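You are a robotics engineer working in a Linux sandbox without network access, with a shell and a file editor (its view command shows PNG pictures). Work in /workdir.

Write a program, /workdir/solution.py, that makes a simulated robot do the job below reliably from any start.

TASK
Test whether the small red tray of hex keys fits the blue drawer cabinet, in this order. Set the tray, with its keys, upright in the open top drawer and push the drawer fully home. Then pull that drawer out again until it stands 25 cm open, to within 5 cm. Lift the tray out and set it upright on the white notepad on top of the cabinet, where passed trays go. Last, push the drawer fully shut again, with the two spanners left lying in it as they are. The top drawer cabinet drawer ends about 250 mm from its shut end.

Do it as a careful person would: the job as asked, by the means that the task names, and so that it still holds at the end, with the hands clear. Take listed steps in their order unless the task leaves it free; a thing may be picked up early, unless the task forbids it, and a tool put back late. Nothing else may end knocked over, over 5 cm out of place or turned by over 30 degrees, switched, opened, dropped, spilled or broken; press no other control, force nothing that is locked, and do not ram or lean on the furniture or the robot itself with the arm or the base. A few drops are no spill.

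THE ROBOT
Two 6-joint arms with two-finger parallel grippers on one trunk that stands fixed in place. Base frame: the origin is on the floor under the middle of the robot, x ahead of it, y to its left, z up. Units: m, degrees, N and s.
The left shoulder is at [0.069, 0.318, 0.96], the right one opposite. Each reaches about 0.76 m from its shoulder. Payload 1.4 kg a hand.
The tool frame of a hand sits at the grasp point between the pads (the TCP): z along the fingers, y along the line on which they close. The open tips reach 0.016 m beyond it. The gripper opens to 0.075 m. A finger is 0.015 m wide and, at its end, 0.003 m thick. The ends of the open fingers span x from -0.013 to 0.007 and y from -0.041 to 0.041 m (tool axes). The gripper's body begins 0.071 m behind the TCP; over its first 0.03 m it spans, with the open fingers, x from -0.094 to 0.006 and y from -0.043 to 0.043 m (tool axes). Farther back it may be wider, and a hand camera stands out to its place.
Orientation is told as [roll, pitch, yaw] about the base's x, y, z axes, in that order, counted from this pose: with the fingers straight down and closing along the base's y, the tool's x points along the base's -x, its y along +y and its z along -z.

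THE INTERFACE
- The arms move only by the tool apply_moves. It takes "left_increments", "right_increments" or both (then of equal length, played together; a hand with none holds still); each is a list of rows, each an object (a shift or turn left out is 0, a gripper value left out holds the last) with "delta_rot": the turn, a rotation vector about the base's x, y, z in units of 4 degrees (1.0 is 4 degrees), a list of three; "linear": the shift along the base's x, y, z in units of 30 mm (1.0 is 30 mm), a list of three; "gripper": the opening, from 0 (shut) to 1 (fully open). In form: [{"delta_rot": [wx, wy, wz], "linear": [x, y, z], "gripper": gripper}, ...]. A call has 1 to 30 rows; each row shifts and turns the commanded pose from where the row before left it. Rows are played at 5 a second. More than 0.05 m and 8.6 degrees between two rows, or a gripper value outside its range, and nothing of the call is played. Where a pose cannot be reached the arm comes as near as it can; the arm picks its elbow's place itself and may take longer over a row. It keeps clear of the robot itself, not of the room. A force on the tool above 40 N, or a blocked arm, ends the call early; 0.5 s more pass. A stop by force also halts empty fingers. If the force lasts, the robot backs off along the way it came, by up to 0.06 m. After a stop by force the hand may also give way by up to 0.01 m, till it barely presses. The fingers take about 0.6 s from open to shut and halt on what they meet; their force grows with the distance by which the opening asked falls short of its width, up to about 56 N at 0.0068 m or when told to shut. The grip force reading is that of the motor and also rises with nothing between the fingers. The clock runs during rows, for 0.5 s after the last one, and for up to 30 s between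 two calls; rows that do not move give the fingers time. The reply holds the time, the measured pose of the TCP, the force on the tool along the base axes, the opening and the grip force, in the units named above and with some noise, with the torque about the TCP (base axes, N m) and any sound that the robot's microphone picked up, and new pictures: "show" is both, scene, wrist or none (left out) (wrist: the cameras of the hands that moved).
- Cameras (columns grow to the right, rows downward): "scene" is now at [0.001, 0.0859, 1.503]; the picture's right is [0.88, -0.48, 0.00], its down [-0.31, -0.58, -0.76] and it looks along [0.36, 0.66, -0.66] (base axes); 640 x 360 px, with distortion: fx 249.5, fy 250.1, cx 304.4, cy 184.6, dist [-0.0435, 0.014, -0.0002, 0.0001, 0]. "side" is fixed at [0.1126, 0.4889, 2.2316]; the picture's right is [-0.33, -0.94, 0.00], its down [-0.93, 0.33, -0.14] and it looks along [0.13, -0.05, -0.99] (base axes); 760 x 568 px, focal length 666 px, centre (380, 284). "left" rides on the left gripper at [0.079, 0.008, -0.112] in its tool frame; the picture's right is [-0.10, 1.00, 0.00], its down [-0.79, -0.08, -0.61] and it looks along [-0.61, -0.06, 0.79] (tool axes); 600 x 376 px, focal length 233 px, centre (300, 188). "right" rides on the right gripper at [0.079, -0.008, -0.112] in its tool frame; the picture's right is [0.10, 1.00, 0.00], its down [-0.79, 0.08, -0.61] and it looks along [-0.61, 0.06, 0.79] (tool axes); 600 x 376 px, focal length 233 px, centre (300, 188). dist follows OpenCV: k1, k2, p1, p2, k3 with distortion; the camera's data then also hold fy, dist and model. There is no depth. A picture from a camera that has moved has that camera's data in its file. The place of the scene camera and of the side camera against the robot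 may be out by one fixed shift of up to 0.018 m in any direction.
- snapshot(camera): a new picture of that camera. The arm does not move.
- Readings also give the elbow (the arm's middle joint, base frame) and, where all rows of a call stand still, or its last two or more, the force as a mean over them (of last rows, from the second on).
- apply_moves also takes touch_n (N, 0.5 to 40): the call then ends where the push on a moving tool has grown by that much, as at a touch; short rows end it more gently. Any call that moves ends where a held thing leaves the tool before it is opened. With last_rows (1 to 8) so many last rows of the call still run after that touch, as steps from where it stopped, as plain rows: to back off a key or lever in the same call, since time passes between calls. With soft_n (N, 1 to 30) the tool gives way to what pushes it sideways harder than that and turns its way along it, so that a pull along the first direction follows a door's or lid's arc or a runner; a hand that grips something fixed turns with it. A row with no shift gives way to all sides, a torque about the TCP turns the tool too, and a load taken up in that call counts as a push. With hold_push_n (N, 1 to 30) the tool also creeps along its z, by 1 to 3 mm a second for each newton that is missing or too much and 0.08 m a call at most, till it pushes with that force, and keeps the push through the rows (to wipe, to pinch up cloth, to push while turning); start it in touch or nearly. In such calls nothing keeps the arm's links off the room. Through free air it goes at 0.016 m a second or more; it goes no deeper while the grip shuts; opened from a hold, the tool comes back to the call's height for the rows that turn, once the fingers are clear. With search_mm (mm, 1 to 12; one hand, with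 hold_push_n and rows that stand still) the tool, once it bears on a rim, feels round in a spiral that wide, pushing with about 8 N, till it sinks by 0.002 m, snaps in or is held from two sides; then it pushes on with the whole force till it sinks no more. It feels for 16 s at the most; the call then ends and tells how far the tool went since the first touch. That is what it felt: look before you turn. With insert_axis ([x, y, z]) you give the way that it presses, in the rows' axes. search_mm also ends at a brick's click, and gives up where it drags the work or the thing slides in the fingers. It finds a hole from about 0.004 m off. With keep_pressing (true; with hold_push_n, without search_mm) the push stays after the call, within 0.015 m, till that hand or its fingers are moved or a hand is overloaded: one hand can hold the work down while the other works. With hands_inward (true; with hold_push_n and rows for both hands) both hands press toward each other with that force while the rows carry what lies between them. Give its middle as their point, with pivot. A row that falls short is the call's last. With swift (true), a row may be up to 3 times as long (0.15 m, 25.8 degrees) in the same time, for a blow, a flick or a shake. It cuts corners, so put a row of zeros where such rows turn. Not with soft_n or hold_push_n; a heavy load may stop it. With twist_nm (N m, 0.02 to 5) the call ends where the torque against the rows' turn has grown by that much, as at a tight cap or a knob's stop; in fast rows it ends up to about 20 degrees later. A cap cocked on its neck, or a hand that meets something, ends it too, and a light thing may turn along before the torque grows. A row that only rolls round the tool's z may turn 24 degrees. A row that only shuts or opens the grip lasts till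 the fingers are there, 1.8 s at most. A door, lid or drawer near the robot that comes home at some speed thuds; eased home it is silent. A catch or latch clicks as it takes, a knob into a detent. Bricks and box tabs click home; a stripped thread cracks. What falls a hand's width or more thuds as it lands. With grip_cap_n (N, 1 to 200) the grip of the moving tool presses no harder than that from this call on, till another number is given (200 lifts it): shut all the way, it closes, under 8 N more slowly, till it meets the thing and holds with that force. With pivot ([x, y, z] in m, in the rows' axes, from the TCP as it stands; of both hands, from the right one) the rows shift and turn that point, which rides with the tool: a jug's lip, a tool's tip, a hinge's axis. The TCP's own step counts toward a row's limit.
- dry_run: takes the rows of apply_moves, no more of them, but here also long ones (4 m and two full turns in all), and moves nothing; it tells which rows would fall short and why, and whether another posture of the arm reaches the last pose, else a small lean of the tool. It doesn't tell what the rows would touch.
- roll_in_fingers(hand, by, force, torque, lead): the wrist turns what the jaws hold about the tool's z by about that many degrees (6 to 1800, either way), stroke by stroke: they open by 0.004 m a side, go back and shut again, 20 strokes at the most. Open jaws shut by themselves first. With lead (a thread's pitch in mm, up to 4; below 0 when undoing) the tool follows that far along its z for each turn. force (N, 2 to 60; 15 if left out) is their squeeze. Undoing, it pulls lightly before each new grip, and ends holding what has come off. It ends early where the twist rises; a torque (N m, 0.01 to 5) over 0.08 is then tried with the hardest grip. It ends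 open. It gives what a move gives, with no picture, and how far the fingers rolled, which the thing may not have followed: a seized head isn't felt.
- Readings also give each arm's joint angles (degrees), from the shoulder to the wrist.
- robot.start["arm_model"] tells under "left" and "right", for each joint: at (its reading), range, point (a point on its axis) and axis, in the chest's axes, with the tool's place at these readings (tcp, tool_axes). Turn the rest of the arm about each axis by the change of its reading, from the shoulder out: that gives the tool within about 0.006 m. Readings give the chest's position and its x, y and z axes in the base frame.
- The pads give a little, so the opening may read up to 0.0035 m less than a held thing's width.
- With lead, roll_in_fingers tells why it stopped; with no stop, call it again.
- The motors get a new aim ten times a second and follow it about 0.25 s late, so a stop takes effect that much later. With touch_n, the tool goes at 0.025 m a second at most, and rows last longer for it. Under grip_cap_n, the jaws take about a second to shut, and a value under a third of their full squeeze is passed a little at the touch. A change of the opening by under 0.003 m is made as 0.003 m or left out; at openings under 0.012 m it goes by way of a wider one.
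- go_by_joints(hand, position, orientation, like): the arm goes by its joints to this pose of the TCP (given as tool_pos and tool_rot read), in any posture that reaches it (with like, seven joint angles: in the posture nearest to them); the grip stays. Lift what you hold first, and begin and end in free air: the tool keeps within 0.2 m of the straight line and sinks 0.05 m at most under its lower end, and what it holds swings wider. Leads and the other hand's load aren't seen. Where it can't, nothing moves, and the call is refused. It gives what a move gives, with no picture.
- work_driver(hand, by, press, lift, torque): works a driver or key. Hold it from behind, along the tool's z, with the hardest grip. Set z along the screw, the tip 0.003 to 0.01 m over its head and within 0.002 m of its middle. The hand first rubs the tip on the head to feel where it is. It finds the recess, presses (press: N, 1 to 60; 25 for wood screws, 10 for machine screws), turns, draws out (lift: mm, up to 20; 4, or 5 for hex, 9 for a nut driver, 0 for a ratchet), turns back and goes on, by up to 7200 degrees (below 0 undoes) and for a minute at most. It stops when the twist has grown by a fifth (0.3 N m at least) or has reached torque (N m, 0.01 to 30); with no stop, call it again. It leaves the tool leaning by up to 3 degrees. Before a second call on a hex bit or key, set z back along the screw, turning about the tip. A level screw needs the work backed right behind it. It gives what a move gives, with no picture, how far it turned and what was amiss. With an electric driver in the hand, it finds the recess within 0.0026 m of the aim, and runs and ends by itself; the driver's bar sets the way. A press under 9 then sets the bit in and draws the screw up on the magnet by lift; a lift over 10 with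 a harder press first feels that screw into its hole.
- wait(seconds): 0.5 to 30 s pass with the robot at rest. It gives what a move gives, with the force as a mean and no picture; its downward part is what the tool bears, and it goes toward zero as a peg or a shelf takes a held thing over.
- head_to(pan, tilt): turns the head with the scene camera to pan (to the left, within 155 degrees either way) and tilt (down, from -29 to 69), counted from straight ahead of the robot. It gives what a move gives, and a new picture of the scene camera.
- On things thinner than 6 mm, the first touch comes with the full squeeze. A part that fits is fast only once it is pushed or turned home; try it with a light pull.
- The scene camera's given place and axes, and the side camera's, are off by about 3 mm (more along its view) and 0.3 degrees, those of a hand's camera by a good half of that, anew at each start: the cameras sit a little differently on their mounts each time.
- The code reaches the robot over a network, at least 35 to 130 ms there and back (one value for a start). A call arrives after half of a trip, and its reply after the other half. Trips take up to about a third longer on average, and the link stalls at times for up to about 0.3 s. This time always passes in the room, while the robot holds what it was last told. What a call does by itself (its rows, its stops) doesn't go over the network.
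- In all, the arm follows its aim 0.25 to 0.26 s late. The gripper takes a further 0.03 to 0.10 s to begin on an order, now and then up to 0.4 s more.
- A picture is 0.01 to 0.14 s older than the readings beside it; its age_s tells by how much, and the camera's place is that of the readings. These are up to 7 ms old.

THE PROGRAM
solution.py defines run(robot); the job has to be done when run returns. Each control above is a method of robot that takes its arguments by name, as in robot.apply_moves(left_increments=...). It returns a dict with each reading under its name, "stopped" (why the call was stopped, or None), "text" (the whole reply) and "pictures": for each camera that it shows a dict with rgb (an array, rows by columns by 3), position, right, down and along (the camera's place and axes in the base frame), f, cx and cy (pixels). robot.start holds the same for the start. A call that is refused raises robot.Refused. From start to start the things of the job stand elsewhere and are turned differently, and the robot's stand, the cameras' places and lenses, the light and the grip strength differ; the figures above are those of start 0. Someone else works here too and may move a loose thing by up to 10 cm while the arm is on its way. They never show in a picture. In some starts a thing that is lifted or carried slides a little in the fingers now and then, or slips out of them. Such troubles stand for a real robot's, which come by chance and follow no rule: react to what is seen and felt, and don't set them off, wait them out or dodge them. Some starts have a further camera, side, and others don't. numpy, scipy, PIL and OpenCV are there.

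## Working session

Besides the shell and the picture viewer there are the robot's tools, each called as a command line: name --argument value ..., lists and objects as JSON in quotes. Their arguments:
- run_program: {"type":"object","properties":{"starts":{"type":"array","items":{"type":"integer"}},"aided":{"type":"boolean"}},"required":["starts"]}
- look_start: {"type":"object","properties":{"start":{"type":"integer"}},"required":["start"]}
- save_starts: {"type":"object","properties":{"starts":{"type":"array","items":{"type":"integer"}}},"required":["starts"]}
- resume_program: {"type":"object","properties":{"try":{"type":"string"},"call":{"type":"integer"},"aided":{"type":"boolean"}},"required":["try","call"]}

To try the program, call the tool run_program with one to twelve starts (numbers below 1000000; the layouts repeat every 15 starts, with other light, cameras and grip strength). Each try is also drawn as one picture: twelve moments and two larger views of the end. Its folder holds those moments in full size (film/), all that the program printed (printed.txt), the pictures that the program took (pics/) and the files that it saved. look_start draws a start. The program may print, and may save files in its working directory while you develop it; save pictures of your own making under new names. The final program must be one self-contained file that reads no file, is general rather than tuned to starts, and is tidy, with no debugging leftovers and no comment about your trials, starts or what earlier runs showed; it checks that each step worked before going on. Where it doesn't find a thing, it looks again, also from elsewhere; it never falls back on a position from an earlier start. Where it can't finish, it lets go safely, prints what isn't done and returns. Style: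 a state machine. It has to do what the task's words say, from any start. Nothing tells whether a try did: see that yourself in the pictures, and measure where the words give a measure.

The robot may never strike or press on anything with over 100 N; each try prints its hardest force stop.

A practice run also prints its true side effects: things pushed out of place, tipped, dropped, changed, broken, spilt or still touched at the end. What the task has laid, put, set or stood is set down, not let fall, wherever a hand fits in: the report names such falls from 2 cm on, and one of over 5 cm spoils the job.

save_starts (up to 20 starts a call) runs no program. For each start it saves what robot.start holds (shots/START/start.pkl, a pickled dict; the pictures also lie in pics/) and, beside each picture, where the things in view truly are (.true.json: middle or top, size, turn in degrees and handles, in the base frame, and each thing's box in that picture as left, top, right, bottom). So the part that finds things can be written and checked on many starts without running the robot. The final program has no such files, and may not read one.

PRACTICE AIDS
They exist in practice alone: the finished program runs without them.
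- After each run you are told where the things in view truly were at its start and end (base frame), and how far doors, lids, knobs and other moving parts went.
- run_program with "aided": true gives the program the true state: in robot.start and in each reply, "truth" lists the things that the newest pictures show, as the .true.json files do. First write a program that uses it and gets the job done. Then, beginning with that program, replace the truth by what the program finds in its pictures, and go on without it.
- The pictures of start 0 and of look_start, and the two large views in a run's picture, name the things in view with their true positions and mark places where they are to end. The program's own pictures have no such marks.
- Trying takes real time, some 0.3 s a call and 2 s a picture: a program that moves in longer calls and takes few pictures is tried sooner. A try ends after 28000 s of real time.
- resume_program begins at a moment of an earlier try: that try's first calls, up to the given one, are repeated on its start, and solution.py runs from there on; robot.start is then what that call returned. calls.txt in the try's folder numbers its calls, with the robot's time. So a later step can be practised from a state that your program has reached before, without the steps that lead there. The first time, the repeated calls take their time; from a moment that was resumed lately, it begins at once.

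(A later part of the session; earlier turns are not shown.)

```bash
cd /workdir && ls && wc -l src/*.py dev/*.py && cat build.sh && cp -r src old/src_017 && cat src/e_job.py
```

```text
__pycache__
build.sh
dev
old
pics
runs
shots
solution.py
src
start0
   214 src/a_geom.py
   259 src/b_kin.py
   377 src/c_see.py
   205 src/d_plan.py
   440 src/e_job.py
    57 dev/bundle.py
    25 dev/common.py
    85 dev/debug.py
    25 dev/e1.py
    60 dev/e2.py
    24 dev/e3.py
    23 dev/e4.py
     7 dev/e5.py
    58 dev/explib.py
    55 dev/faults.py
    41 dev/fit1.py
    91 dev/fitdims.py
    36 dev/kin.py
     9 dev/lag.py
    30 dev/lib.py
    13 dev/mont.py
    29 dev/ov.py
     7 dev/ovs.py
    18 dev/reach.py
    17 dev/refit.py
     6 dev/sub.py
    12 dev/summ.py
    16 dev/summ2.py
    15 dev/t1.py
    18 dev/t_all.py
    29 dev/t_far.py
     6 dev/t_first.py
    17 dev/t_keys.py
    19 dev/t_nudge.py
    11 dev/t_pert.py
    42 dev/t_plan.py
    23 dev/t_scene.py
    21 dev/t_shift.py
     8 dev/zoom.py
    10 dev/zoomfit.py
  2458 total
#!/bin/sh
cd /workdir
if [ "$1" = final ]; then cat src/*.py > solution.py; else cat src/*.py dev/debug.py | sed 's/^        shown = all(shares/        _D["shares"] = shares\n&/' > solution.py
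if [ -n "$1" ]; then echo "FAULT = '$*'.split()" >> solution.py; cat dev/faults.py >> solution.py; fi; fi
python -m py_compile solution.py && wc -l solution.py
# ---------------------------------------------------------------------------------------------------------
# The job
# ---------------------------------------------------------------------------------------------------------
class State(enum.Enum):
    FOLD = "fold the arms"
    LOOK = "find the cabinet, the tray and the notepad"
    STOW = "set the tray in the drawer"
    PUSH = "push the drawer home"
    PULL = "pull the drawer out"
    PASS = "set the tray on the notepad"
    NUDGE = "slide the tray to the notepad's middle"
    DONE = "done"


class Job:
    """Every action leads back to LOOK, which checks what was achieved and chooses what comes next."""

    MOST_TRIES = 7
    HEAD_SWEEP = [(pan, 38) for pan in (0, 55, -55, 110, -110)]

    def __init__(self, robot):
        self.robot, self.belief = robot, Belief()
        self.arms = [Arm(robot, side) for side in ("left", "right")]
        self.arm = None
        self.mount = self.gaze = self.eye = None
        self.clutter = self.taken = None
        self.stowed = self.tested = self.reopened = self.passed = self.slipped = False
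        self.tolerance = ON_PAD
        self.tries = dict.fromkeys(State, 0)

    def run(self):
        actions = {State.FOLD: self.fold, State.LOOK: self.look, State.STOW: self.stow, State.PUSH: self.push,
                   State.PULL: self.pull, State.PASS: self.pass_tray, State.NUDGE: self.nudge}
        state = State.FOLD
        while state is not State.DONE:
            self.tries[state] += 1
            if self.tries[state] > self.MOST_TRIES:
                print(f"Could not {state.value}. Not done: {'; '.join(self.steps_left())}.")
                return
            try:
                state = actions[state]() or State.LOOK
            except (Trouble, self.robot.Refused) as trouble:
                print(f"While trying to {state.value}: {trouble}.")
                self.let_go()
                state = State.LOOK
        print("Done: the tray fits the drawer and stands on the notepad, and the drawer is shut.")

    # What is known

    def steps_left(self):
        steps = [("setting the tray in the drawer", self.stowed or self.tested), ("pushing it home", self.tested),
                 ("pulling the drawer out", self.reopened), ("setting the tray on the notepad", self.passed),
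                 ("shutting the drawer", False)]
        return [step for step, done in steps if not done]

    @property
    def opening(self):
        return -(invert(self.belief.pose("cabinet")) @ self.belief.pose("drawer"))[1, 3]

    def obstacles(self, *names):
        idle = [Box(flat(*arm.base, arm.q[0]), [-0.22, -0.06, -0.1], [0.24, 0.06, 0.4])
                for arm in self.arms if arm is not self.arm]
        return TRUNK + idle + self.belief.boxes("cabinet", *names) + room_boxes(self.belief.pose("cabinet"))

    def round_tray(self):
        """What the hand has to keep clear of while it handles the tray."""
        return self.obstacles("drawer", "pad") + rim_boxes(self.belief.pose("drawer"))

    def off_middle(self):
        """How far from the notepad's middle the tray stands; infinite where the notepad alone does not bear it."""
        tray, pad = place_of(self.belief.pose("tray")), self.belief.pose("pad")
        return length((tray - place_of(pad))[:2]) if within_pad(pad, [tray])[0] > 0.015 else np.inf

    def lay_tray(self, pose, spread, turn_spread, askew=False):
        """Believes the tray to lie at about this place, on whatever bears it there, or askew on something unknown."""
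        boxes = self.belief.boxes("cabinet", "drawer", "pad")
        nearby = [resting(shifted(pose, turn(2, way) @ [spread, 0, 0]), boxes) for way in range(0, 360, 90)]
        pose = resting(pose, boxes)
        unsure = length(rotation_between(pose, np.array(nearby))).max()
        rocking = 0.25 if unsure < 0.1 else 1.5 + 0.3 * unsure
        if askew:
            pose, rocking = shifted(pose, 0.005 * UP), 5.0
        self.belief.holding = False
        self.belief.put("tray", pose, [spread, spread, 0.001 * rocking, rocking, rocking, turn_spread])

    # Looking

    def hand_view(self):
        """A picture of the hand's camera, and a function that fits the belief to it and tells if parts were found."""
        arm, belief = self.arm, self.belief
        view = View(self.robot.snapshot(camera=arm.side)["pictures"][arm.side])
        tool = view.pose @ invert(self.mount)
        for points in (finger_points(arm.gap, 1), finger_points(arm.gap, -1), palm_points(arm.gap)):
            view.hide(apply(tool, points), 2)
        belief.note_motion()

        def shows(*names):
            found = belief.fit(view, lambda x: belief.tool(x) @ self.mount @ belief.deviation("lens", x), names)
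            arm.error = belief.arm_error(belief.mean)
            return found

        return view, shows

    def hand_look(self, *names):
        """Corrects the belief, and with it the arm's posture, by the hand's camera, which has to show these parts."""
        _, shows = self.hand_view()
        if shows(*names):
            return
        if "tray" in names:
            self.lay_tray(self.belief.pose("tray"), 0.005, 3, askew=True)
        if not shows(*names):
            raise Trouble(f"the hand's camera does not show the {' and the '.join(names or ['cabinet'])} as expected")

    def head_view(self, pan_tilt=None):
        """The same for the head's camera."""
        reply = self.robot.head_to(pan=pan_tilt[0], tilt=pan_tilt[1]) if pan_tilt else self.robot.snapshot(camera="scene")
        view = View(reply["pictures"]["scene"])
        given = view.pose
        for arm in self.arms:
            tool, joints, motor = arm.chain(arm.q)
            for link in zip(joints, joints[1:] + [motor]):
                view.hide(np.array(link), 0.045 * view.focal[0] / length(link[1] - place_of(given)))
            hand = [palm_points(arm.gap), HAND_BALLS[:, :3], finger_points(arm.gap, 1), finger_points(arm.gap, -1)]
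            view.hide(np.vstack([motor, apply(tool, np.vstack(hand))]), 8)
        view.pose = self.belief.head_camera(given, self.belief.mean)
        return view, lambda *names: self.belief.fit(view, lambda x: self.belief.head_camera(given, x), names)

    def find_cabinet(self):
        """Searches with the head, and notes how it is turned to face the cabinet."""
        for pan_tilt in [None] + self.HEAD_SWEEP:
            view, _ = self.head_view(pan_tilt)
            cabinet = search_cabinet(view)
            if cabinet is None:
                continue
            sight = apply(cabinet, [[0.05, 0, TOP_Z]])[0] - place_of(view.pose)
            self.gaze = np.array([bearing(sight), np.degrees(np.arcsin(-unit(sight)[2]))])
            view, shows = self.head_view(self.gaze.tolist())
            self.eye = place_of(view.pose)
            self.belief.put("cabinet", cabinet, [0.03, 0.03, 0, 0, 0, 3])
            self.belief.put("drawer", frame([0, -search_opening(view, cabinet), 0]), [0, 0.02, 0, 0, 0, 0])
            if shows("cabinet"):
                return
            self.belief.anchors.clear()
        raise Trouble("the cabinet is not in sight")

    def surveys(self):
        """Views of the cabinet: by the head, by the head turned a little, and by the hand from above."""
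        arm, cabinet = self.arm, self.belief.pose("cabinet")
        arm.travel(plan_parking(arm, self.obstacles(), cabinet, self.eye), self.obstacles("drawer", "pad", "tray"))
        for change in ([0, 0], [12, -8]):
            yield self.head_view((self.gaze + change).tolist())
        for side in (0.1, -0.1):
            heading = bearing(apply(cabinet, [[0, side, 0]])[0] - arm.base)
            above = hand_pose(FINGER_END, arm.base + turn(2, heading) @ [0.5, 0, 0.18], heading, 25)
            arm.travel(arm.inverse(above), self.obstacles("drawer", "pad", "tray"))
            yield self.hand_view()

    def find(self, name, view, shows, earlier=None):
        """Searches a view for the notepad or the tray, and else tries an earlier place. Tells whether it shows."""
        belief, cabinet = self.belief, self.belief.pose("cabinet")
        belief.anchors.pop(name, None)
        found = search_pad(view, cabinet) if name == "pad" else search_tray(view, cabinet, belief.boxes())
        for pose, askew in ((found, False), (earlier, False), (found if name == "tray" else None, True)):
            if pose is None:
                continue
            if name == "pad":
                belief.put(name, pose, [0.008, 0.008, 0, 0, 0, 5])
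            else:
                self.lay_tray(pose, 0.008, 5, askew)
            if shows(name):
                return True
            del belief.anchors[name]
        return False

    def find_all(self, view, shows):
        """Finds the drawer, the notepad and the tray anew. Gives the names of those that do not show."""
        belief = self.belief
        earlier = {name: belief.pose(name) for name in ("pad", "tray") if name in belief.anchors}
        for name in earlier:
            del belief.anchors[name]
        shows("cabinet")
        belief.put("drawer", frame([0, -search_opening(view, belief.pose("cabinet")), 0]), [0, 0.01, 0, 0, 0, 0])
        found = {"drawer": shows("drawer")}
        found.update({name: self.find(name, view, shows, earlier.get(name)) for name in ("pad", "tray")})
        if found["tray"] and not found["pad"] and self.find("pad", view, shows, earlier.get("pad")):
            found.update(pad=True, tray=self.find("tray", view, shows, belief.pose("tray")))
        if found["tray"]:
            found["keys"] = keys_show(view, belief.pose("tray"))
        if self.clutter is None and found["drawer"] and self.opening > TEST_OPENING - 0.05:
            self.clutter = clutter_map(view, belief.pose("drawer"), belief.boxes("cabinet", "drawer"))
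        return [name for name in found if not found[name]]

    # Moving

    def check_hold(self, width):
        if abs(self.arm.gap - width) > 0.008 or self.arm.gap < 0.0005:
            raise Trouble("the fingers do not hold the tray")

    def take(self, grip, gap, width):
        """Comes down to the tray, looking at each stage, and grips it."""
        arm, belief = self.arm, self.belief
        arm.set_gap(gap)
        arm.travel(arm.inverse(backed(belief.pose("tray") @ grip, *HOVER)), self.obstacles("drawer", "pad", "tray"))
        for back, up in (HOVER, (0.012, 0.016), (0, 0)):
            for _ in range(4):
                arm.settle(backed(belief.pose("tray") @ grip, back, up))
                belief.loosen("tray", [0.002, 0.002, 0, 0, 0, 1])
                self.hand_look("tray")
                miss = place_of(invert(backed(belief.pose("tray") @ grip, back, up)) @ arm.pose)
                if back == HOVER[0] or (abs(miss[1]) < 0.002 and length(miss) < 0.003):
                    break
        if length(miss) > 0.006:
            raise Trouble("the fingers do not get round the tray")
        held = invert(arm.pose) @ belief.pose("tray")
        arm.set_gap(0.0)
        self.check_hold(width)
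        self.taken = grip, belief.pose("tray")
        belief.put("tray", held, [0.002, 0.002, 0.002, 1, 2, 2])
        belief.holding = True

    def hold_over(self, place, grip):
        """Brings the held tray over a place and looks at it. Gives the grip as it now is, for the tray may slide."""
        arm, belief = self.arm, self.belief
        hanging = (arm.pose @ invert(grip))[2, 3] - apply(belief.pose("tray"), tray_points())[:, 2].min()
        over = shifted(place, max(hanging - 0.003, 0) * UP) @ grip
        arm.glide(over)
        arm.settle(over, within=0.003)
        self.check_hold(TRAY[1])
        belief.loosen("tray", [0.003, 0.002, 0.002, 1, 3, 1])
        self.hand_view()[1]("tray")
        seen = invert(belief.pose("tray")) @ arm.pose
        swivel = bearing(seen[:3, 1]) - bearing(grip[:3, 1])
        return frame(apply(seen, [FINGER_CORNER])[0], turn(2, swivel) @ grip[:3, :3]) @ frame(-FINGER_CORNER)

    def carry(self, grip, goal):
        """Lifts the tray and carries it across till it is over a goal. Gives the grip as it then is."""
        grip = self.hold_over(levelled(self.belief.pose("tray"), CARRY_Z), grip)
        return self.hold_over(at_height(goal, CARRY_Z), grip)

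    def set_down(self, grip, goal):
        """Lowers the tray till it is borne, opens the fingers and takes the hand away."""
        arm = self.arm
        if self.belief.pose("tray")[2, 3] - goal[2, 3] > 0.06:
            grip = self.hold_over(shifted(goal, 0.02 * UP), grip)
        arm.glide(shifted(goal @ grip, -0.005 * UP), speed=0.02)
        self.release()

    def release(self):
        arm, tray = self.arm, self.belief.pose("tray")
        arm.set_gap(FULL_GAP if arm.gap > 0.03 else PINCH_GAP)
        self.lay_tray(tray, 0.005, 3)
        self.slipped = False
        arm.glide(backed(arm.pose, 0.01, 0.02), backed(arm.pose, *HOVER), speed=0.04)

    def put_back(self):
        grip, origin = self.taken
        self.set_down(self.carry(grip, origin), origin)

    def lower_here(self):
        self.arm.press_on(-0.015 * UP, most=15)
        self.release()

    def let_go(self):
        """After trouble: sets down a tray that is still held, opens the fingers and backs away."""
        arm, belief = self.arm, self.belief
        if arm is None:
            return
        for way in (self.put_back, self.lower_here) if arm.gap > 0.03 else (self.lower_here,):
            if belief.holding and arm.gripping:
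                with contextlib.suppress(Trouble, self.robot.Refused):
                    way()
        if belief.holding:
            self.lay_tray(belief.pose("tray"), 0.02, 10)
            self.slipped = True
        with contextlib.suppress(Trouble, self.robot.Refused):
            if arm.gripping:
                arm.set_gap(min(FULL_GAP, arm.gap + 0.02))
            arm.glide(backed(arm.pose, 0.03), speed=0.04)

    # The states

    def fold(self):
        """Lifts each hand straight out of whatever it hangs in, then draws it in."""
        for arm in self.arms:
            lifts = [shifted(arm.pose, height * UP) for height in np.arange(0.02, 0.12, 0.01)]
            arm.glide(max((pose for pose in lifts if arm.ease(pose) > 0.008), key=lambda pose: pose[2, 3], default=arm.pose))
            drawn_in = FOLDED + arm.q * [1, 0, 0, 0, 0, 0]
            aside = FOLDED + [np.sign(arm.base[1]) * 50, 0, 0, 0, 0, 0]
            arm.follow(np.vstack([np.linspace(arm.q, drawn_in, 20), np.linspace(drawn_in, aside, 20)]), speed=0.17)

    def look(self):
        belief = self.belief
        if self.arm is None:
            self.find_cabinet()
            middle = apply(belief.pose("cabinet"), [[0.1, 0.1, TOP_Z]])[0]
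            self.arm = belief.arm = min(self.arms, key=lambda arm: length(arm.base - middle))
            self.arm.error = belief.arm_error(belief.mean)
            self.mount = (invert(Arm(self.robot, self.arm.side).read_pose)
                          @ camera_pose(self.robot.start["pictures"][self.arm.side]))
        for view, shows in self.surveys():
            missing = self.find_all(view, shows)
            if self.stowed and self.opening < TEST_OPENING - 0.05 and "tray" in missing:
                missing.remove("tray")
            if not missing:
                self.tries[State.LOOK] = 0
                return self.next_state()
        raise Trouble(f"the {' and the '.join(missing)} cannot be seen")

    def next_state(self):
        shut, open_enough = self.opening < 0.004, -0.006 < self.opening - TEST_OPENING < 0.04
        if "tray" in self.belief.anchors:
            self.stowed = self.belief.pose("tray")[2, 3] < BEAM_Z
        if not self.tested:
            if self.slipped or not self.stowed:
                return State.STOW if self.opening > TEST_OPENING - 0.015 else State.PULL
            if not shut:
                return State.PUSH
            self.tested = True
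        self.reopened |= open_enough
        if not self.reopened or (self.stowed and not open_enough):
            return State.PULL
        off = np.inf if self.stowed else self.off_middle()
        self.passed = off < np.inf
        if off < self.tolerance:
            self.tolerance = np.inf
            return State.DONE if shut else State.PUSH
        if self.passed:
            self.tolerance += ON_PAD / 2  # Each correction that is needed makes the next one less urgent.
        tray, ahead, aside = way_to_pad(self.arm, self.belief.pose("tray"), self.belief.pose("pad"))
        return State.NUDGE if tray[2, 3] > TOP_Z + 0.002 and abs(aside) < 0.4 * ahead + 0.008 else State.PASS

    def turn_tray(self):
        """Slides the tray round by an end wall, to where the hand can take it by its sides."""
        belief = self.belief

        def cost_of(goals):
            if self.stowed:
                busy = self.clutter(apply(goals, tray_points(0.015))).mean(1)
                return np.where(within_drawer(goals, belief.pose("drawer")), 2 * busy, np.inf)
            return np.where(on_bare_top(goals, belief.pose("cabinet"), belief.pose("pad")), 0, np.inf)

        plan = plan_turning(self.arm, self.round_tray(), belief.pose("tray"), cost_of)
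        if plan is None:
            raise Trouble("the tray is out of reach")
        grip, goal = plan
        self.take(grip, PINCH_GAP, TRAY_WALL)
        z = belief.pose("tray")[2, 3] + 0.003
        self.arm.glide(levelled(belief.pose("tray"), z) @ grip, levelled(goal, z) @ grip, speed=0.03)
        self.set_down(grip, goal)

    def stow(self):
        belief = self.belief
        plan = plan_stowing(self.arm, self.round_tray(), belief.pose("tray"), belief.pose("drawer"), self.clutter)
        if plan is None:
            return self.turn_tray()
        grip, goal = plan
        self.take(grip, FULL_GAP, TRAY[1])
        self.set_down(self.carry(grip, goal), goal)

    def face_rail(self, gap):
        """Brings the hand before the drawer's rail. Gives its pose at the rail's face and the way into the cabinet."""
        arm, belief = self.arm, self.belief
        at_rail = plan_drawer_hand(arm, self.obstacles(), belief.pose("cabinet"), self.opening)
        before = shifted(at_rail, [0, -STAND_OFF, 0])
        arm.set_gap(gap)
        arm.travel(arm.inverse(belief.pose("drawer") @ before), self.obstacles("drawer", "pad", "tray"))
        self.hand_look()
        arm.settle(belief.pose("drawer") @ before, within=0.002)
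        self.hand_look()
        return belief.pose("drawer") @ at_rail, belief.pose("cabinet")[:3, 1]

    def slid_drawer(self, opening):
        self.belief.put("drawer", frame([0, -opening, 0]), [0, 0.02, 0, 0, 0, 0])
        if self.stowed:
            self.belief.anchors.pop("tray", None)

    def push(self):
        arm = self.arm
        at_rail, inward = self.face_rail(0.0)
        home = shifted(at_rail, self.opening * inward)
        arm.glide(at_rail, speed=0.03)
        self.slid_drawer(0.0)
        arm.glide(home, speed=0.06)
        arm.press_on(0.007 * inward, most=6)
        arm.glide(shifted(home, -1.5 * STAND_OFF * inward), speed=0.05)

    def pull(self):
        arm = self.arm
        at_rail, inward = self.face_rail(FULL_GAP)
        arm.settle(shifted(at_rail, RAIL_BITE * inward), within=0.003)
        arm.set_gap(0.0)
        if abs(arm.gap - np.ptp(RAIL_Z)) > 0.008:
            raise Trouble("the fingers do not hold the rail")
        goal = shifted(arm.pose, (self.opening - PULLED) * inward)
        self.slid_drawer(PULLED)
        arm.glide(goal, speed=0.06)
        arm.settle(goal, within=0.005)
        arm.set_gap(FULL_GAP)
        arm.glide(shifted(arm.pose, -(RAIL_BITE + STAND_OFF) * inward), speed=0.05)

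    def pass_tray(self):
        belief = self.belief
        plan = plan_passing(self.arm, self.round_tray(), belief.pose("tray"), belief.pose("pad"))
        if plan is None:
            return self.turn_tray()
        grip, goal = plan
        self.take(grip, FULL_GAP, TRAY[1])
        grip = self.carry(grip, goal)
        view, shows = self.hand_view()
        if not shows("pad") and (self.find("pad", view, shows) or self.find("pad", *self.head_view())):
            goal = plan_place(self.arm, self.round_tray(), belief.pose("pad"), grip)
            grip = self.carry(grip, goal)
        self.set_down(grip, goal)

    def nudge(self):
        """Pushes the tray's near end with the shut fingertips, in short strokes that steer it to the middle."""
        arm, belief = self.arm, self.belief
        axes, short = plan_nudge(arm, self.obstacles("drawer", "pad"), belief.pose("tray"), belief.pose("pad"))
        self.tolerance = max(self.tolerance, ON_PAD + short)
        stroke = plan_stroke(arm, belief.pose("tray"), belief.pose("pad"), short)
        arm.set_gap(0.0)
        for count in range(6):
            start, end, _ = frame(stroke, axes) @ frame(-FINGER_END)
            if count == 0:
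                arm.travel(arm.inverse(backed(start, 0.02, 0.02)), self.obstacles("drawer", "pad", "tray"))
            else:
                arm.settle(start)
                arm.glide(end, speed=0.02)
                arm.glide(backed(arm.pose, 0.006, 0.012), backed(arm.pose, 0.02, 0.012), speed=0.04)
                way = stroke[1] - stroke[0]
                self.lay_tray(shifted(belief.pose("tray"), way - RUN_UP * unit(way)), 0.006, 5)
            belief.loosen("pad", [0.001, 0.001, 0, 0, 0, 0.5])
            self.hand_look("tray", "pad")
            stroke = plan_stroke(arm, belief.pose("tray"), belief.pose("pad"), short)
            if length(stroke[1] - stroke[0]) < RUN_UP + 0.008:
                break


def run(robot):
    Job(robot).run()
```

```bash
cd /workdir && cat src/a_geom.py src/b_kin.py
```

```text
"""Tests whether the tray of hex keys fits the top drawer, then sets it on the notepad."""
import contextlib
import enum
import functools
import itertools

import cv2
import numpy as np
from scipy import ndimage
from scipy.optimize import linprog
from scipy.sparse.csgraph import dijkstra
from scipy.spatial.transform import Rotation

# Sizes in metres. The cabinet's frame lies on the floor under the middle of its front, with x to the right
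# and y into the cabinet. The frames of the tray and the notepad lie in the middle of their undersides.
TOP_Z, RIM_Z, BEAM_Z = 0.960, 0.9696, 0.931
HALF_WIDTH, DEPTH, RIM = 0.3408, 0.4565, 0.008
FRONT_HALF, FRONT_THICK, FRONT_Z = 0.3145, 0.0127, (0.824, 0.9305)
RAIL_HALF, RAIL_OUT, RAIL_Z = 0.292, 0.036, (0.9037, 0.9278)
INSIDE_HALF, FLOOR_Z, SIDE_Z = 0.300, 0.837, 0.908
TRAVEL, TEST_OPENING = 0.375, 0.25
TRAY, TRAY_WALL = np.array([0.120, 0.064, 0.018]), 0.004
PAD, BINDING = np.array([0.105, 0.148, 0.008]), 0.0216
PAD_Z = TOP_Z + PAD[2]

UP = np.array([0.0, 0.0, 1.0])
FINGERS_DOWN = np.diag([-1.0, 1.0, -1.0])


class Trouble(Exception):
    """A step cannot be carried out as things stand."""


# ---------------------------------------------------------------------------------------------------------
# Geometry. Angles are in degrees, poses are 4 x 4 matrices, and most functions take arrays of them.
# ---------------------------------------------------------------------------------------------------------
def length(v):
    return np.linalg.norm(v, axis=-1)


def unit(v):
    return v / np.maximum(length(v), 1e-12)[..., None]


def dot(a, b):
    return (a * b).sum(-1)


def wrap(angle, period=360.0):
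    return (angle + period / 2) % period - period / 2


def grid(*axes):
    return [g.ravel() for g in np.meshgrid(*axes, indexing="ij")]


def vector(x, y, z):
    return np.stack(np.broadcast_arrays(x, y, z), -1).astype(float)


def turn(axis, degrees):
    a = np.radians(np.asarray(degrees, float))
    i, j = (axis + 1) % 3, (axis + 2) % 3
    m = np.zeros(a.shape + (3, 3))
    m[..., axis, axis] = 1
    m[..., i, i] = m[..., j, j] = np.cos(a)
    m[..., j, i], m[..., i, j] = np.sin(a), -np.sin(a)
    return m


def frame(position=(0, 0, 0), rotation=np.eye(3)):
    position, rotation = np.asarray(position, float), np.asarray(rotation, float)
    t = np.zeros(np.broadcast_shapes(position.shape[:-1], rotation.shape[:-2]) + (4, 4))
    t[..., :3, :3], t[..., :3, 3], t[..., 3, 3] = rotation, position, 1
    return t


def flat(x, y, z, yaw):
    return frame(vector(x, y, z), turn(2, yaw))


def invert(t):
    r = np.swapaxes(t[..., :3, :3], -1, -2)
    return frame(-(r @ t[..., :3, 3:])[..., 0], r)


def apply(t, points):
    return np.asarray(points, float) @ np.swapaxes(t[..., :3, :3], -1, -2) + t[..., None, :3, 3]


def place_of(t):
    return t[..., :3, 3]


def shifted(t, shift):
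    return frame(place_of(t) + shift, t[..., :3, :3])


def bearing(v):
    return np.degrees(np.arctan2(v[..., 1], v[..., 0]))


def yaw_of(t):
    return bearing(t[..., :3, 0])


def tilt_of(t):
    return np.degrees(np.arccos(np.clip(t[..., 2, 2], -1, 1)))


def levelled(t, z):
    return flat(t[0, 3], t[1, 3], z, yaw_of(t))


def at_height(t, z):
    return shifted(t, (z - t[2, 3]) * UP)


def rotation_between(a, b):
    """The rotation vector, in base axes, that turns frame a into frame b."""
    return Rotation.from_matrix(b[..., :3, :3] @ np.swapaxes(a[..., :3, :3], -1, -2)).as_rotvec(degrees=True)


def blend(a, b, count):
    """Frames along the straight way from a to b, both included."""
    f = np.linspace(0, 1, count)[:, None]
    return frame(place_of(a) + f * (place_of(b) - place_of(a)),
                 Rotation.from_rotvec(f * rotation_between(a, b), degrees=True).as_matrix() @ a[:3, :3])


class Box:
    def __init__(self, pose, low, high, colour="", part=""):
        self.pose, self.colour, self.part = pose, colour, part
        self.low, self.high = np.minimum(low, high).astype(float), np.maximum(low, high).astype(float)

    def distance(self, points):
        middle = place_of(self.pose) @ self.pose[:3, :3] + (self.low + self.high) / 2
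        local = self.pose[:3, :3].T @ points.reshape(-1, 3).T - middle[:, None]
        d = np.abs(local) - (self.high - self.low)[:, None] / 2
        return (np.sqrt((np.maximum(d, 0) ** 2).sum(0)) + np.minimum(d.max(0), 0)).reshape(points.shape[:-1])

    def hit(self, origin, rays):
        """The distance along each ray to the box, infinite where it is missed."""
        start = (origin - place_of(self.pose)) @ self.pose[:3, :3]
        d = rays @ self.pose[:3, :3]
        d = np.where(np.abs(d) < 1e-9, 1e-9, d)
        a, b = (self.low - start) / d, (self.high - start) / d
        near, far = np.minimum(a, b).max(-1), np.maximum(a, b).min(-1)
        return np.where((near < far) & (near > 0), near, np.inf)


def distance_to(boxes, points):
    return np.min([box.distance(points) for box in boxes], axis=0)


def cabinet_boxes(pose):
    w = HALF_WIDTH
    shapes = [([-w, 0, BEAM_Z], [w, DEPTH, TOP_Z - 1e-4], "blue"),
              ([-w + RIM, RIM, BEAM_Z + 0.01], [w - RIM, DEPTH - RIM, TOP_Z], "dark"),
              ([-w, DEPTH - RIM, BEAM_Z], [w, DEPTH, RIM_Z], "blue"),
              ([-w, 0, BEAM_Z], [w, RIM, RIM_Z], "blue"),
              ([-w, 0, 0], [w, DEPTH, FRONT_Z[0] - 0.003], "blue"),
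              ([-RAIL_HALF, -RAIL_OUT, 0], [RAIL_HALF, 0, FRONT_Z[0] - 0.005], "mixed")]
    for s in (-1, 1):
        shapes += [([s * w, 0, BEAM_Z], [s * (w - RIM), DEPTH, RIM_Z], "blue"),
                   ([s * w, 0, 0], [s * (FRONT_HALF + 0.003), DEPTH, BEAM_Z], "blue")]
    return [Box(pose, *shape, "cabinet") for shape in shapes]


def drawer_boxes(pose):
    w, sheet = INSIDE_HALF, 0.004
    shapes = [([-FRONT_HALF, 0, FRONT_Z[0]], [FRONT_HALF, FRONT_THICK, FRONT_Z[1]], "blue"),
              ([-RAIL_HALF, -RAIL_OUT, RAIL_Z[1] - sheet], [RAIL_HALF, 0, RAIL_Z[1]], "metal"),
              ([-RAIL_HALF, -RAIL_OUT, RAIL_Z[0]], [RAIL_HALF, sheet - RAIL_OUT, RAIL_Z[1]], "metal"),
              ([-w, FRONT_THICK, FRONT_Z[0] + sheet], [w, 0.42, FLOOR_Z], "dark"),
              ([-w, FRONT_THICK, FLOOR_Z], [w, FRONT_THICK + sheet, SIDE_Z], "dark"),
              ([-w, 0.39, FLOOR_Z], [w, 0.42, BEAM_Z], "mixed")]
    shapes += [([s * w, FRONT_THICK, FRONT_Z[0] + sheet], [s * (w + sheet), 0.42, SIDE_Z], "dark") for s in (-1, 1)]
    return [Box(pose, *shape, "drawer") for shape in shapes]


def tray_boxes(pose):
    return [Box(pose, TRAY * [-0.5, -0.5, 0], TRAY * [0.5, 0.5, 1], "red", "tray")]


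def tray_points(margin=0.0, cell=0.01):
    """A grid of points on the tray's underside, widened by a margin."""
    x, y = grid(*(np.linspace(-1, 1, round(size / cell) + 1) * (size / 2 + margin) for size in TRAY[:2]))
    return vector(x, y, 0)


def pad_boxes(pose):
    x, y, z = PAD * [0.5, 0.5, 1]
    return [Box(pose, [-x, -y, 0], [x, y - BINDING, z], "white", "pad"),
            Box(pose, [-x, y - BINDING, 0], [x, y, z], "red", "pad")]


def room_boxes(cabinet):
    """Space beside and behind the cabinet that is left to walls, benches and what stands on them."""
    return [Box(cabinet, [HALF_WIDTH + 0.01, -0.15, 0], [1.5, 0.6, 0.92]),
            Box(cabinet, [HALF_WIDTH + 0.09, 0.25, 0], [1.5, 0.6, 1.06]),
            Box(cabinet, [-1.5, -0.6, 0], [-HALF_WIDTH - 0.02, 0.6, 2]),
            Box(cabinet, [-1.5, DEPTH + 0.02, 0], [1.5, 1, 2])]


def rim_boxes(drawer):
    """Space round the drawer's walls, so that no part of a hand that reaches into it hangs down outside."""
    return [Box(drawer, [INSIDE_HALF, -0.1, SIDE_Z - 0.1], [INSIDE_HALF + 0.1, TRAVEL, SIDE_Z]),
            Box(drawer, [-FRONT_HALF, -0.1, SIDE_Z - 0.1], [FRONT_HALF, 0, RAIL_Z[1]])]


SHAPES = {"cabinet": cabinet_boxes, "drawer": drawer_boxes, "tray": tray_boxes, "pad": pad_boxes}


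# ---------------------------------------------------------------------------------------------------------
# The arms
# ---------------------------------------------------------------------------------------------------------
UPPER_ARM, FOREARM, FOREARM_BEND, HAND_LINK = 0.264, 0.25224, 13.76, 0.074
WRIST_TO_TCP = np.array([0.044, 0.0, 0.1663])
FULL_GAP = 0.075
FINGER_CORNER, FINGER_END = np.array([0.007, 0.0, 0.016]), np.array([-0.002, 0.0, 0.016])
HAND_BALLS = np.array([[0.086, 0.009, -0.1215, 0.0145], [0.086, -0.009, -0.1215, 0.0145], [0.05, 0, -0.1215, 0.008],
                       [0.015, 0, -0.1215, 0.008], [-0.088, 0, -0.108, 0.018], [-0.044, 0, -0.12, 0.032],
                       [-0.044, 0, -0.15, 0.032], [-0.044, 0, -0.18, 0.034]])
TRUNK = [Box(np.eye(4), [-0.07, -0.41, 0.0], [0.17, 0.41, 0.90]),
         Box(np.eye(4), [-0.07, -0.04, 0.0], [0.01, 0.04, 1.6]),
         Box(np.eye(4), [-0.12, -0.13, 1.42], [0.12, 0.13, 1.7])]
FOLDED = np.array([0.0, -45.0, 115.0, 70.0, 0.0, 0.0])
FOLDS = np.array([FOLDED[1:4], (-15, 95, 45), (5, 70, 30), (10, 90, -10), (45, 45, 10)])
FRICTION, MOST_SAG = np.array([0.18, 0.56, 0.32, 0.27, 0.25, 0.25]), 5.0


def finger_points(gap, side):
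    """Points on the edges of one finger, in the tool frame, from its end to its root."""
    points = []
    for f in (0.0, 0.15, 0.3, 0.5, 0.75, 1.0):
        for x, thickening in ((FINGER_CORNER[0], 0.024), (-0.011 - 0.08 * f, 0.01)):
            points += [[x, side * (gap / 2 + y), FINGER_END[2] - 0.082 * f] for y in (0, 0.003 + thickening * f)]
    return np.array(points)


def palm_points(gap):
    """Points on the gripper's body, with the fingers' carriages that slide out of it."""
    half = max(0.05, gap / 2 + 0.035)
    return np.array(list(itertools.product((-0.094, -0.044, 0.006), (-half, -0.025, 0.025, half), (-0.071, -0.1))))


def hand_pose(point, at, heading, lean, roll=0.0):
    """The tool with one of its points at a place, leaning from straight down toward a heading, then rolled."""
    return frame(at, turn(2, heading) @ turn(1, -np.asarray(lean)) @ FINGERS_DOWN @ turn(2, roll)) @ frame(-point)


def backed(tool, back, up=0.0):
    return shifted(tool, up * UP - back * tool[..., :3, 2])


class Kinematics:
    """Six angles, counted alike for both arms: swing, shoulder, elbow, wrist pitch, wrist yaw and roll."""

    def __init__(self, start, side):
        model = start["arm_model"][side]
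        ranges = np.array([ends for ends in model["range"] if ends[1] > ends[0]])
        signs = [-1, 1, 1, 1, -1, -1] if side == "left" else 1
        self.limits = np.sort((ranges.T - [0, 0, 0, 0, 90, 0]) * signs, axis=0)
        self.limits[0, 2] = FOREARM_BEND + 6
        swing, shoulder = np.add(model["point"][:2], start["chest position"])
        self.base = np.array([swing[0], swing[1], shoulder[2]])
        self.offset = length((shoulder - swing)[:2])
        self.error = np.zeros(6)

    def chain(self, q):
        """The tool's frame, the shoulder, elbow and wrist, and the wrist's outer motor."""
        swing, shoulder, elbow, pitch, yaw, roll = np.moveaxis(np.radians(q)[..., None], -2, 0)
        out = np.cos(swing) * [1, 0, 0] + np.sin(swing) * [0, 1, 0]

        def along(angle):
            return np.sin(angle) * out + np.cos(angle) * UP

        joints = [self.base + self.offset * out]
        joints.append(joints[0] + UPPER_ARM * along(shoulder))
        joints.append(joints[1] + FOREARM * along(shoulder + elbow - np.radians(FOREARM_BEND)))
        link, axis = along(shoulder + elbow + pitch), along(shoulder + elbow + pitch + np.pi / 2)
        z = np.cos(yaw) * link - np.sin(yaw) * np.cross(UP, out)
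        x = np.cos(roll) * axis + np.sin(roll) * np.cross(z, axis)
        axes = np.stack([x, np.cross(z, x), z], -1)
        centre = joints[2] + HAND_LINK * link
        return frame(centre + axes @ WRIST_TO_TCP, axes), joints, centre - 0.06 * axis - 0.015 * link

    def forward(self, q):
        return self.chain(q)[0]

    def solve(self, tool):
        """The angles for a tool frame, and how much farther the arm could stretch there."""
        centre = place_of(tool) - tool[..., :3, :3] @ WRIST_TO_TCP - self.base
        out = unit(centre * [1, 1, 0])
        x, z = tool[..., :3, 0], tool[..., :3, 2]
        link = wrap(np.arctan2(dot(z, out), z[..., 2]) - 0.75 * np.pi, 2 * np.pi) + 0.75 * np.pi
        axis = np.cos(link)[..., None] * out - np.sin(link)[..., None] * UP
        r = dot(centre, out) - self.offset - HAND_LINK * np.sin(link)
        h = centre[..., 2] - HAND_LINK * np.cos(link)
        bend = np.arccos(np.clip((r * r + h * h - UPPER_ARM ** 2 - FOREARM ** 2) / (2 * UPPER_ARM * FOREARM), -1, 1))
        shoulder = np.arctan2(r, h) - np.arctan2(FOREARM * np.sin(bend), UPPER_ARM + FOREARM * np.cos(bend))
        elbow = bend + np.radians(FOREARM_BEND)
        q = np.stack([np.arctan2(out[..., 1], out[..., 0]), shoulder, elbow, link - shoulder - elbow,
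                      -np.arcsin(np.clip(dot(z, np.cross(UP, out)), -1, 1)),
                      np.arctan2(dot(x, np.cross(z, axis)), dot(x, axis))], -1)
        return np.degrees(q), UPPER_ARM + FOREARM - np.hypot(r, h)

    def inverse(self, tool):
        return self.solve(tool)[0]

    def ease(self, tool):
        """How far a tool frame lies within reach, in metres of stretch; a degree of joint range counts 2 mm."""
        q, stretch = self.solve(tool)
        spare = np.minimum(q - self.error - self.limits[0], self.limits[1] - q + self.error).min(-1)
        return np.where(stretch < 0, stretch - 0.015, np.minimum(stretch, 0.002 * spare))

    def balls(self, q, gap, finger_ends=True):
        """The centres and radii of balls that stand for the arm; the ends of the fingers may be left out."""
        tool, (shoulder, elbow, wrist), motor = self.chain(q)
        corners = np.vstack([finger_points(gap, s)[0 if finger_ends else 12:] for s in (1, -1)] + [palm_points(gap)])
        links = [motor] + [elbow + f * (wrist - elbow) for f in np.linspace(0, 1, 6)]
        links += [elbow + f * (shoulder - elbow) for f in (0.2, 0.4, 0.6)]
        centres = np.concatenate([apply(tool, np.vstack([corners, HAND_BALLS[:, :3]])), np.stack(links, -2)], -2)
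        return centres, np.concatenate([np.zeros(len(corners)), HAND_BALLS[:, 3], np.full(len(links), 0.042)])

    def clearance(self, q, boxes, gap=FULL_GAP, finger_ends=True):
        centres, radii = self.balls(q, gap, finger_ends)
        return (distance_to(boxes, centres) - radii).min(-1)

    def margins(self, tools, boxes, gap=FULL_GAP):
        """Ease and clearance for each of some sequences of tool frames, at the worst of the sequence."""
        ease = self.ease(tools).min(-1)
        room = np.where(ease > 0, np.inf, -1.0).ravel()
        for stage in np.swapaxes(tools.reshape(len(room), -1, 4, 4), 0, 1):
            free = np.flatnonzero(room > 0)
            for some in np.split(free, range(200, len(free), 200)):
                room[some] = np.minimum(room[some], self.clearance(self.inverse(stage[some]), boxes, gap, False))
        return ease, room.reshape(ease.shape)

    def route(self, start, goal, boxes, gap):
        """The shortest way from posture to posture that keeps clear of the boxes, through a few likely ones."""
        ends = np.array([start, goal])
        nodes = [start, goal]
        for tool, (back, up) in itertools.product(self.forward(ends), itertools.product((0, .025, .08), (0, .06, .12))):
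            if back + up > 0 and self.ease(backed(tool, back, up)) > 0.003:
                nodes.append(self.inverse(backed(tool, back, up)))
        for swing, fold, end in itertools.product(np.linspace(start[0], goal[0], 3), FOLDS, ends):
            nodes.append([swing, *fold, *end[4:]])
        nodes = np.array(nodes)
        costs = length((nodes[:, None] - nodes) * [1.3, 1.3, 1, 0.7, 0.5, 0.3]) + 5
        at_ends = self.clearance(ends, boxes, gap) - 0.003
        ways = {}
        while True:
            previous = dijkstra(costs, indices=1, return_predecessors=True)[1]
            if previous[0] < 0:
                raise Trouble("there is no free way for the arm")
            legs = [(0, previous[0])]
            while legs[-1][1] != 1:
                legs.append((legs[-1][1], previous[legs[-1][1]]))
            for a, b in set(legs) - set(ways):
                way = ways[a, b] = np.linspace(nodes[a], nodes[b], int(np.abs(nodes[a] - nodes[b]).max() / 2) + 2)
                away = np.maximum(np.abs(way[:, None] - ends).max(-1) - 8, 0)
                wanted = np.minimum((at_ends + 0.0007 * away).min(-1), 0.03)
                if (self.clearance(way, boxes, gap) < wanted).any():
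                    costs[a, b] = costs[b, a] = np.inf
            if all(np.isfinite(costs[leg]) for leg in legs):
                return np.vstack([ways[leg] for leg in legs])


class Arm(Kinematics):
    """Moves one arm. Postures are the true ones: the readings plus the error that the hand camera has shown."""

    def __init__(self, robot, side):
        super().__init__(robot.start, side)
        self.robot, self.side, self.reply = robot, side, robot.start
        self.aim, self.gap_asked, self.lead = self.read_pose, self.gap, np.zeros(6)

    @property
    def read_pose(self):
        rotation = Rotation.from_euler("xyz", self.reply[self.side + "_tool_rot"], degrees=True).as_matrix()
        return frame(self.reply[self.side + "_tool_pos"], rotation @ FINGERS_DOWN)

    @property
    def gap(self):
        return self.reply[self.side + "_finger_gap"]

    @property
    def gripping(self):
        return self.gap_asked == 0 and self.gap > 0.001

    @property
    def q(self):
        return self.inverse(self.read_pose) + self.error

    @property
    def pose(self):
        return self.forward(self.q)

    def play(self, aims):
        """Plays one call of rows through these commanded frames."""
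        frames = np.concatenate([self.aim[None], aims])
        shifts, turns = np.diff(place_of(frames), axis=0) / 0.03, rotation_between(frames[:-1], frames[1:]) / 4
        rows = [{"linear": shift.tolist(), "delta_rot": spin.tolist(), "gripper": min(self.gap_asked / FULL_GAP, 1)}
                for shift, spin in zip(shifts, turns)]
        self.reply = self.robot.apply_moves(**{self.side + "_increments": rows})
        self.aim, stopped = aims[-1], self.reply["stopped"]
        if stopped or length(place_of(self.read_pose) - place_of(self.aim)) > 0.07:
            self.rest()
            raise Trouble(f"the {self.side} arm was stopped: {stopped or 'the rows fell short'}")

    def rest(self):
        """Commands the pose that the arm has, so that it presses on nothing and its command is known again."""
        self.aim, self.lead = self.read_pose, np.zeros(6)
        position, orientation, like = (self.reply[f"{self.side}_{name}"] for name in ("tool_pos", "tool_rot", "joint angles"))
        self.reply = self.robot.go_by_joints(hand=self.side, position=position, orientation=orientation, like=like)

    def follow(self, path, speed, correcting=False):
        """Goes along postures, easing in and out, at a top speed in m/s."""
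        path = np.vstack([self.q, path])
        frames = self.forward(path)
        steps = np.maximum(length(np.diff(place_of(frames), axis=0)),
                           0.005 * length(rotation_between(frames[:-1], frames[1:])))
        covered = np.concatenate([[0], np.cumsum(steps + 1e-9)])
        count = int(covered[-1] / (0.2 * speed) * np.pi / 2) + 2
        calls = -(-count // 29)
        t = (1 - np.cos(np.linspace(0, np.pi, -(-count // calls) + 1)[1:])) / 2
        for call in range(calls):
            at = np.concatenate([[call], call + t, [call + 1]]) / calls * covered[-1]
            postures = np.transpose([np.interp(at, covered, joint) for joint in path.T])
            self.play(self.aims_for(postures, loaded=self.gripping or (correcting and covered[-1] < 0.015)))

    def aims_for(self, postures, loaded):
        """Commands that lead each joint by its friction, the way that it moves, and by what a load bends it."""
        beyond = self.inverse(self.aim) - self.inverse(self.read_pose) - self.lead
        sag, commands = np.clip(beyond, -MOST_SAG, MOST_SAG) * loaded, []
        for before, posture in zip(postures, postures[1:]):
            self.lead = np.clip(self.lead + 5 * (posture - before), -FRICTION, FRICTION)
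            beyond = beyond + np.clip(sag - beyond, -1.5, 1.5)
            commands.append(posture - self.error + self.lead + beyond)
        return self.forward(np.clip(commands, *self.limits))

    def glide(self, *targets, speed=0.08, correcting=False):
        """Goes in straight lines through tool frames."""
        frames = np.concatenate([blend(a, b, 12)[1:] for a, b in zip((self.pose,) + targets, targets)])
        if self.ease(frames).min() < min(self.ease(self.pose) - 0.002, -0.004):
            raise Trouble("the way is out of the arm's reach")
        self.follow(self.inverse(frames), speed, correcting)

    def settle(self, target, within=0.0018):
        """Goes to a tool frame and corrects what the soft joints leave over. They are least sure of the height."""
        for _ in range(4):
            miss = (place_of(self.pose) - place_of(target)) * [1, 1, 0.5]
            if length(miss) < within and length(rotation_between(self.pose, target)) < 1.5:
                break
            self.glide(target, speed=0.06, correcting=True)

    def press_on(self, step, most):
        """Moves the command on in steps for as long as the hand follows. The soft joints keep the push gentle."""
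        for _ in range(most):
            before = place_of(self.pose)
            self.play(blend(self.aim, shifted(self.aim, step), 5)[1:])
            if dot(place_of(self.pose) - before, unit(step)) < 0.25 * length(step):
                return

    def travel(self, goal, boxes):
        self.follow(self.route(self.q, goal, boxes, self.gap), speed=0.17)

    def set_gap(self, gap):
        self.gap_asked = gap
        self.play(np.array([self.aim] * 4))
```

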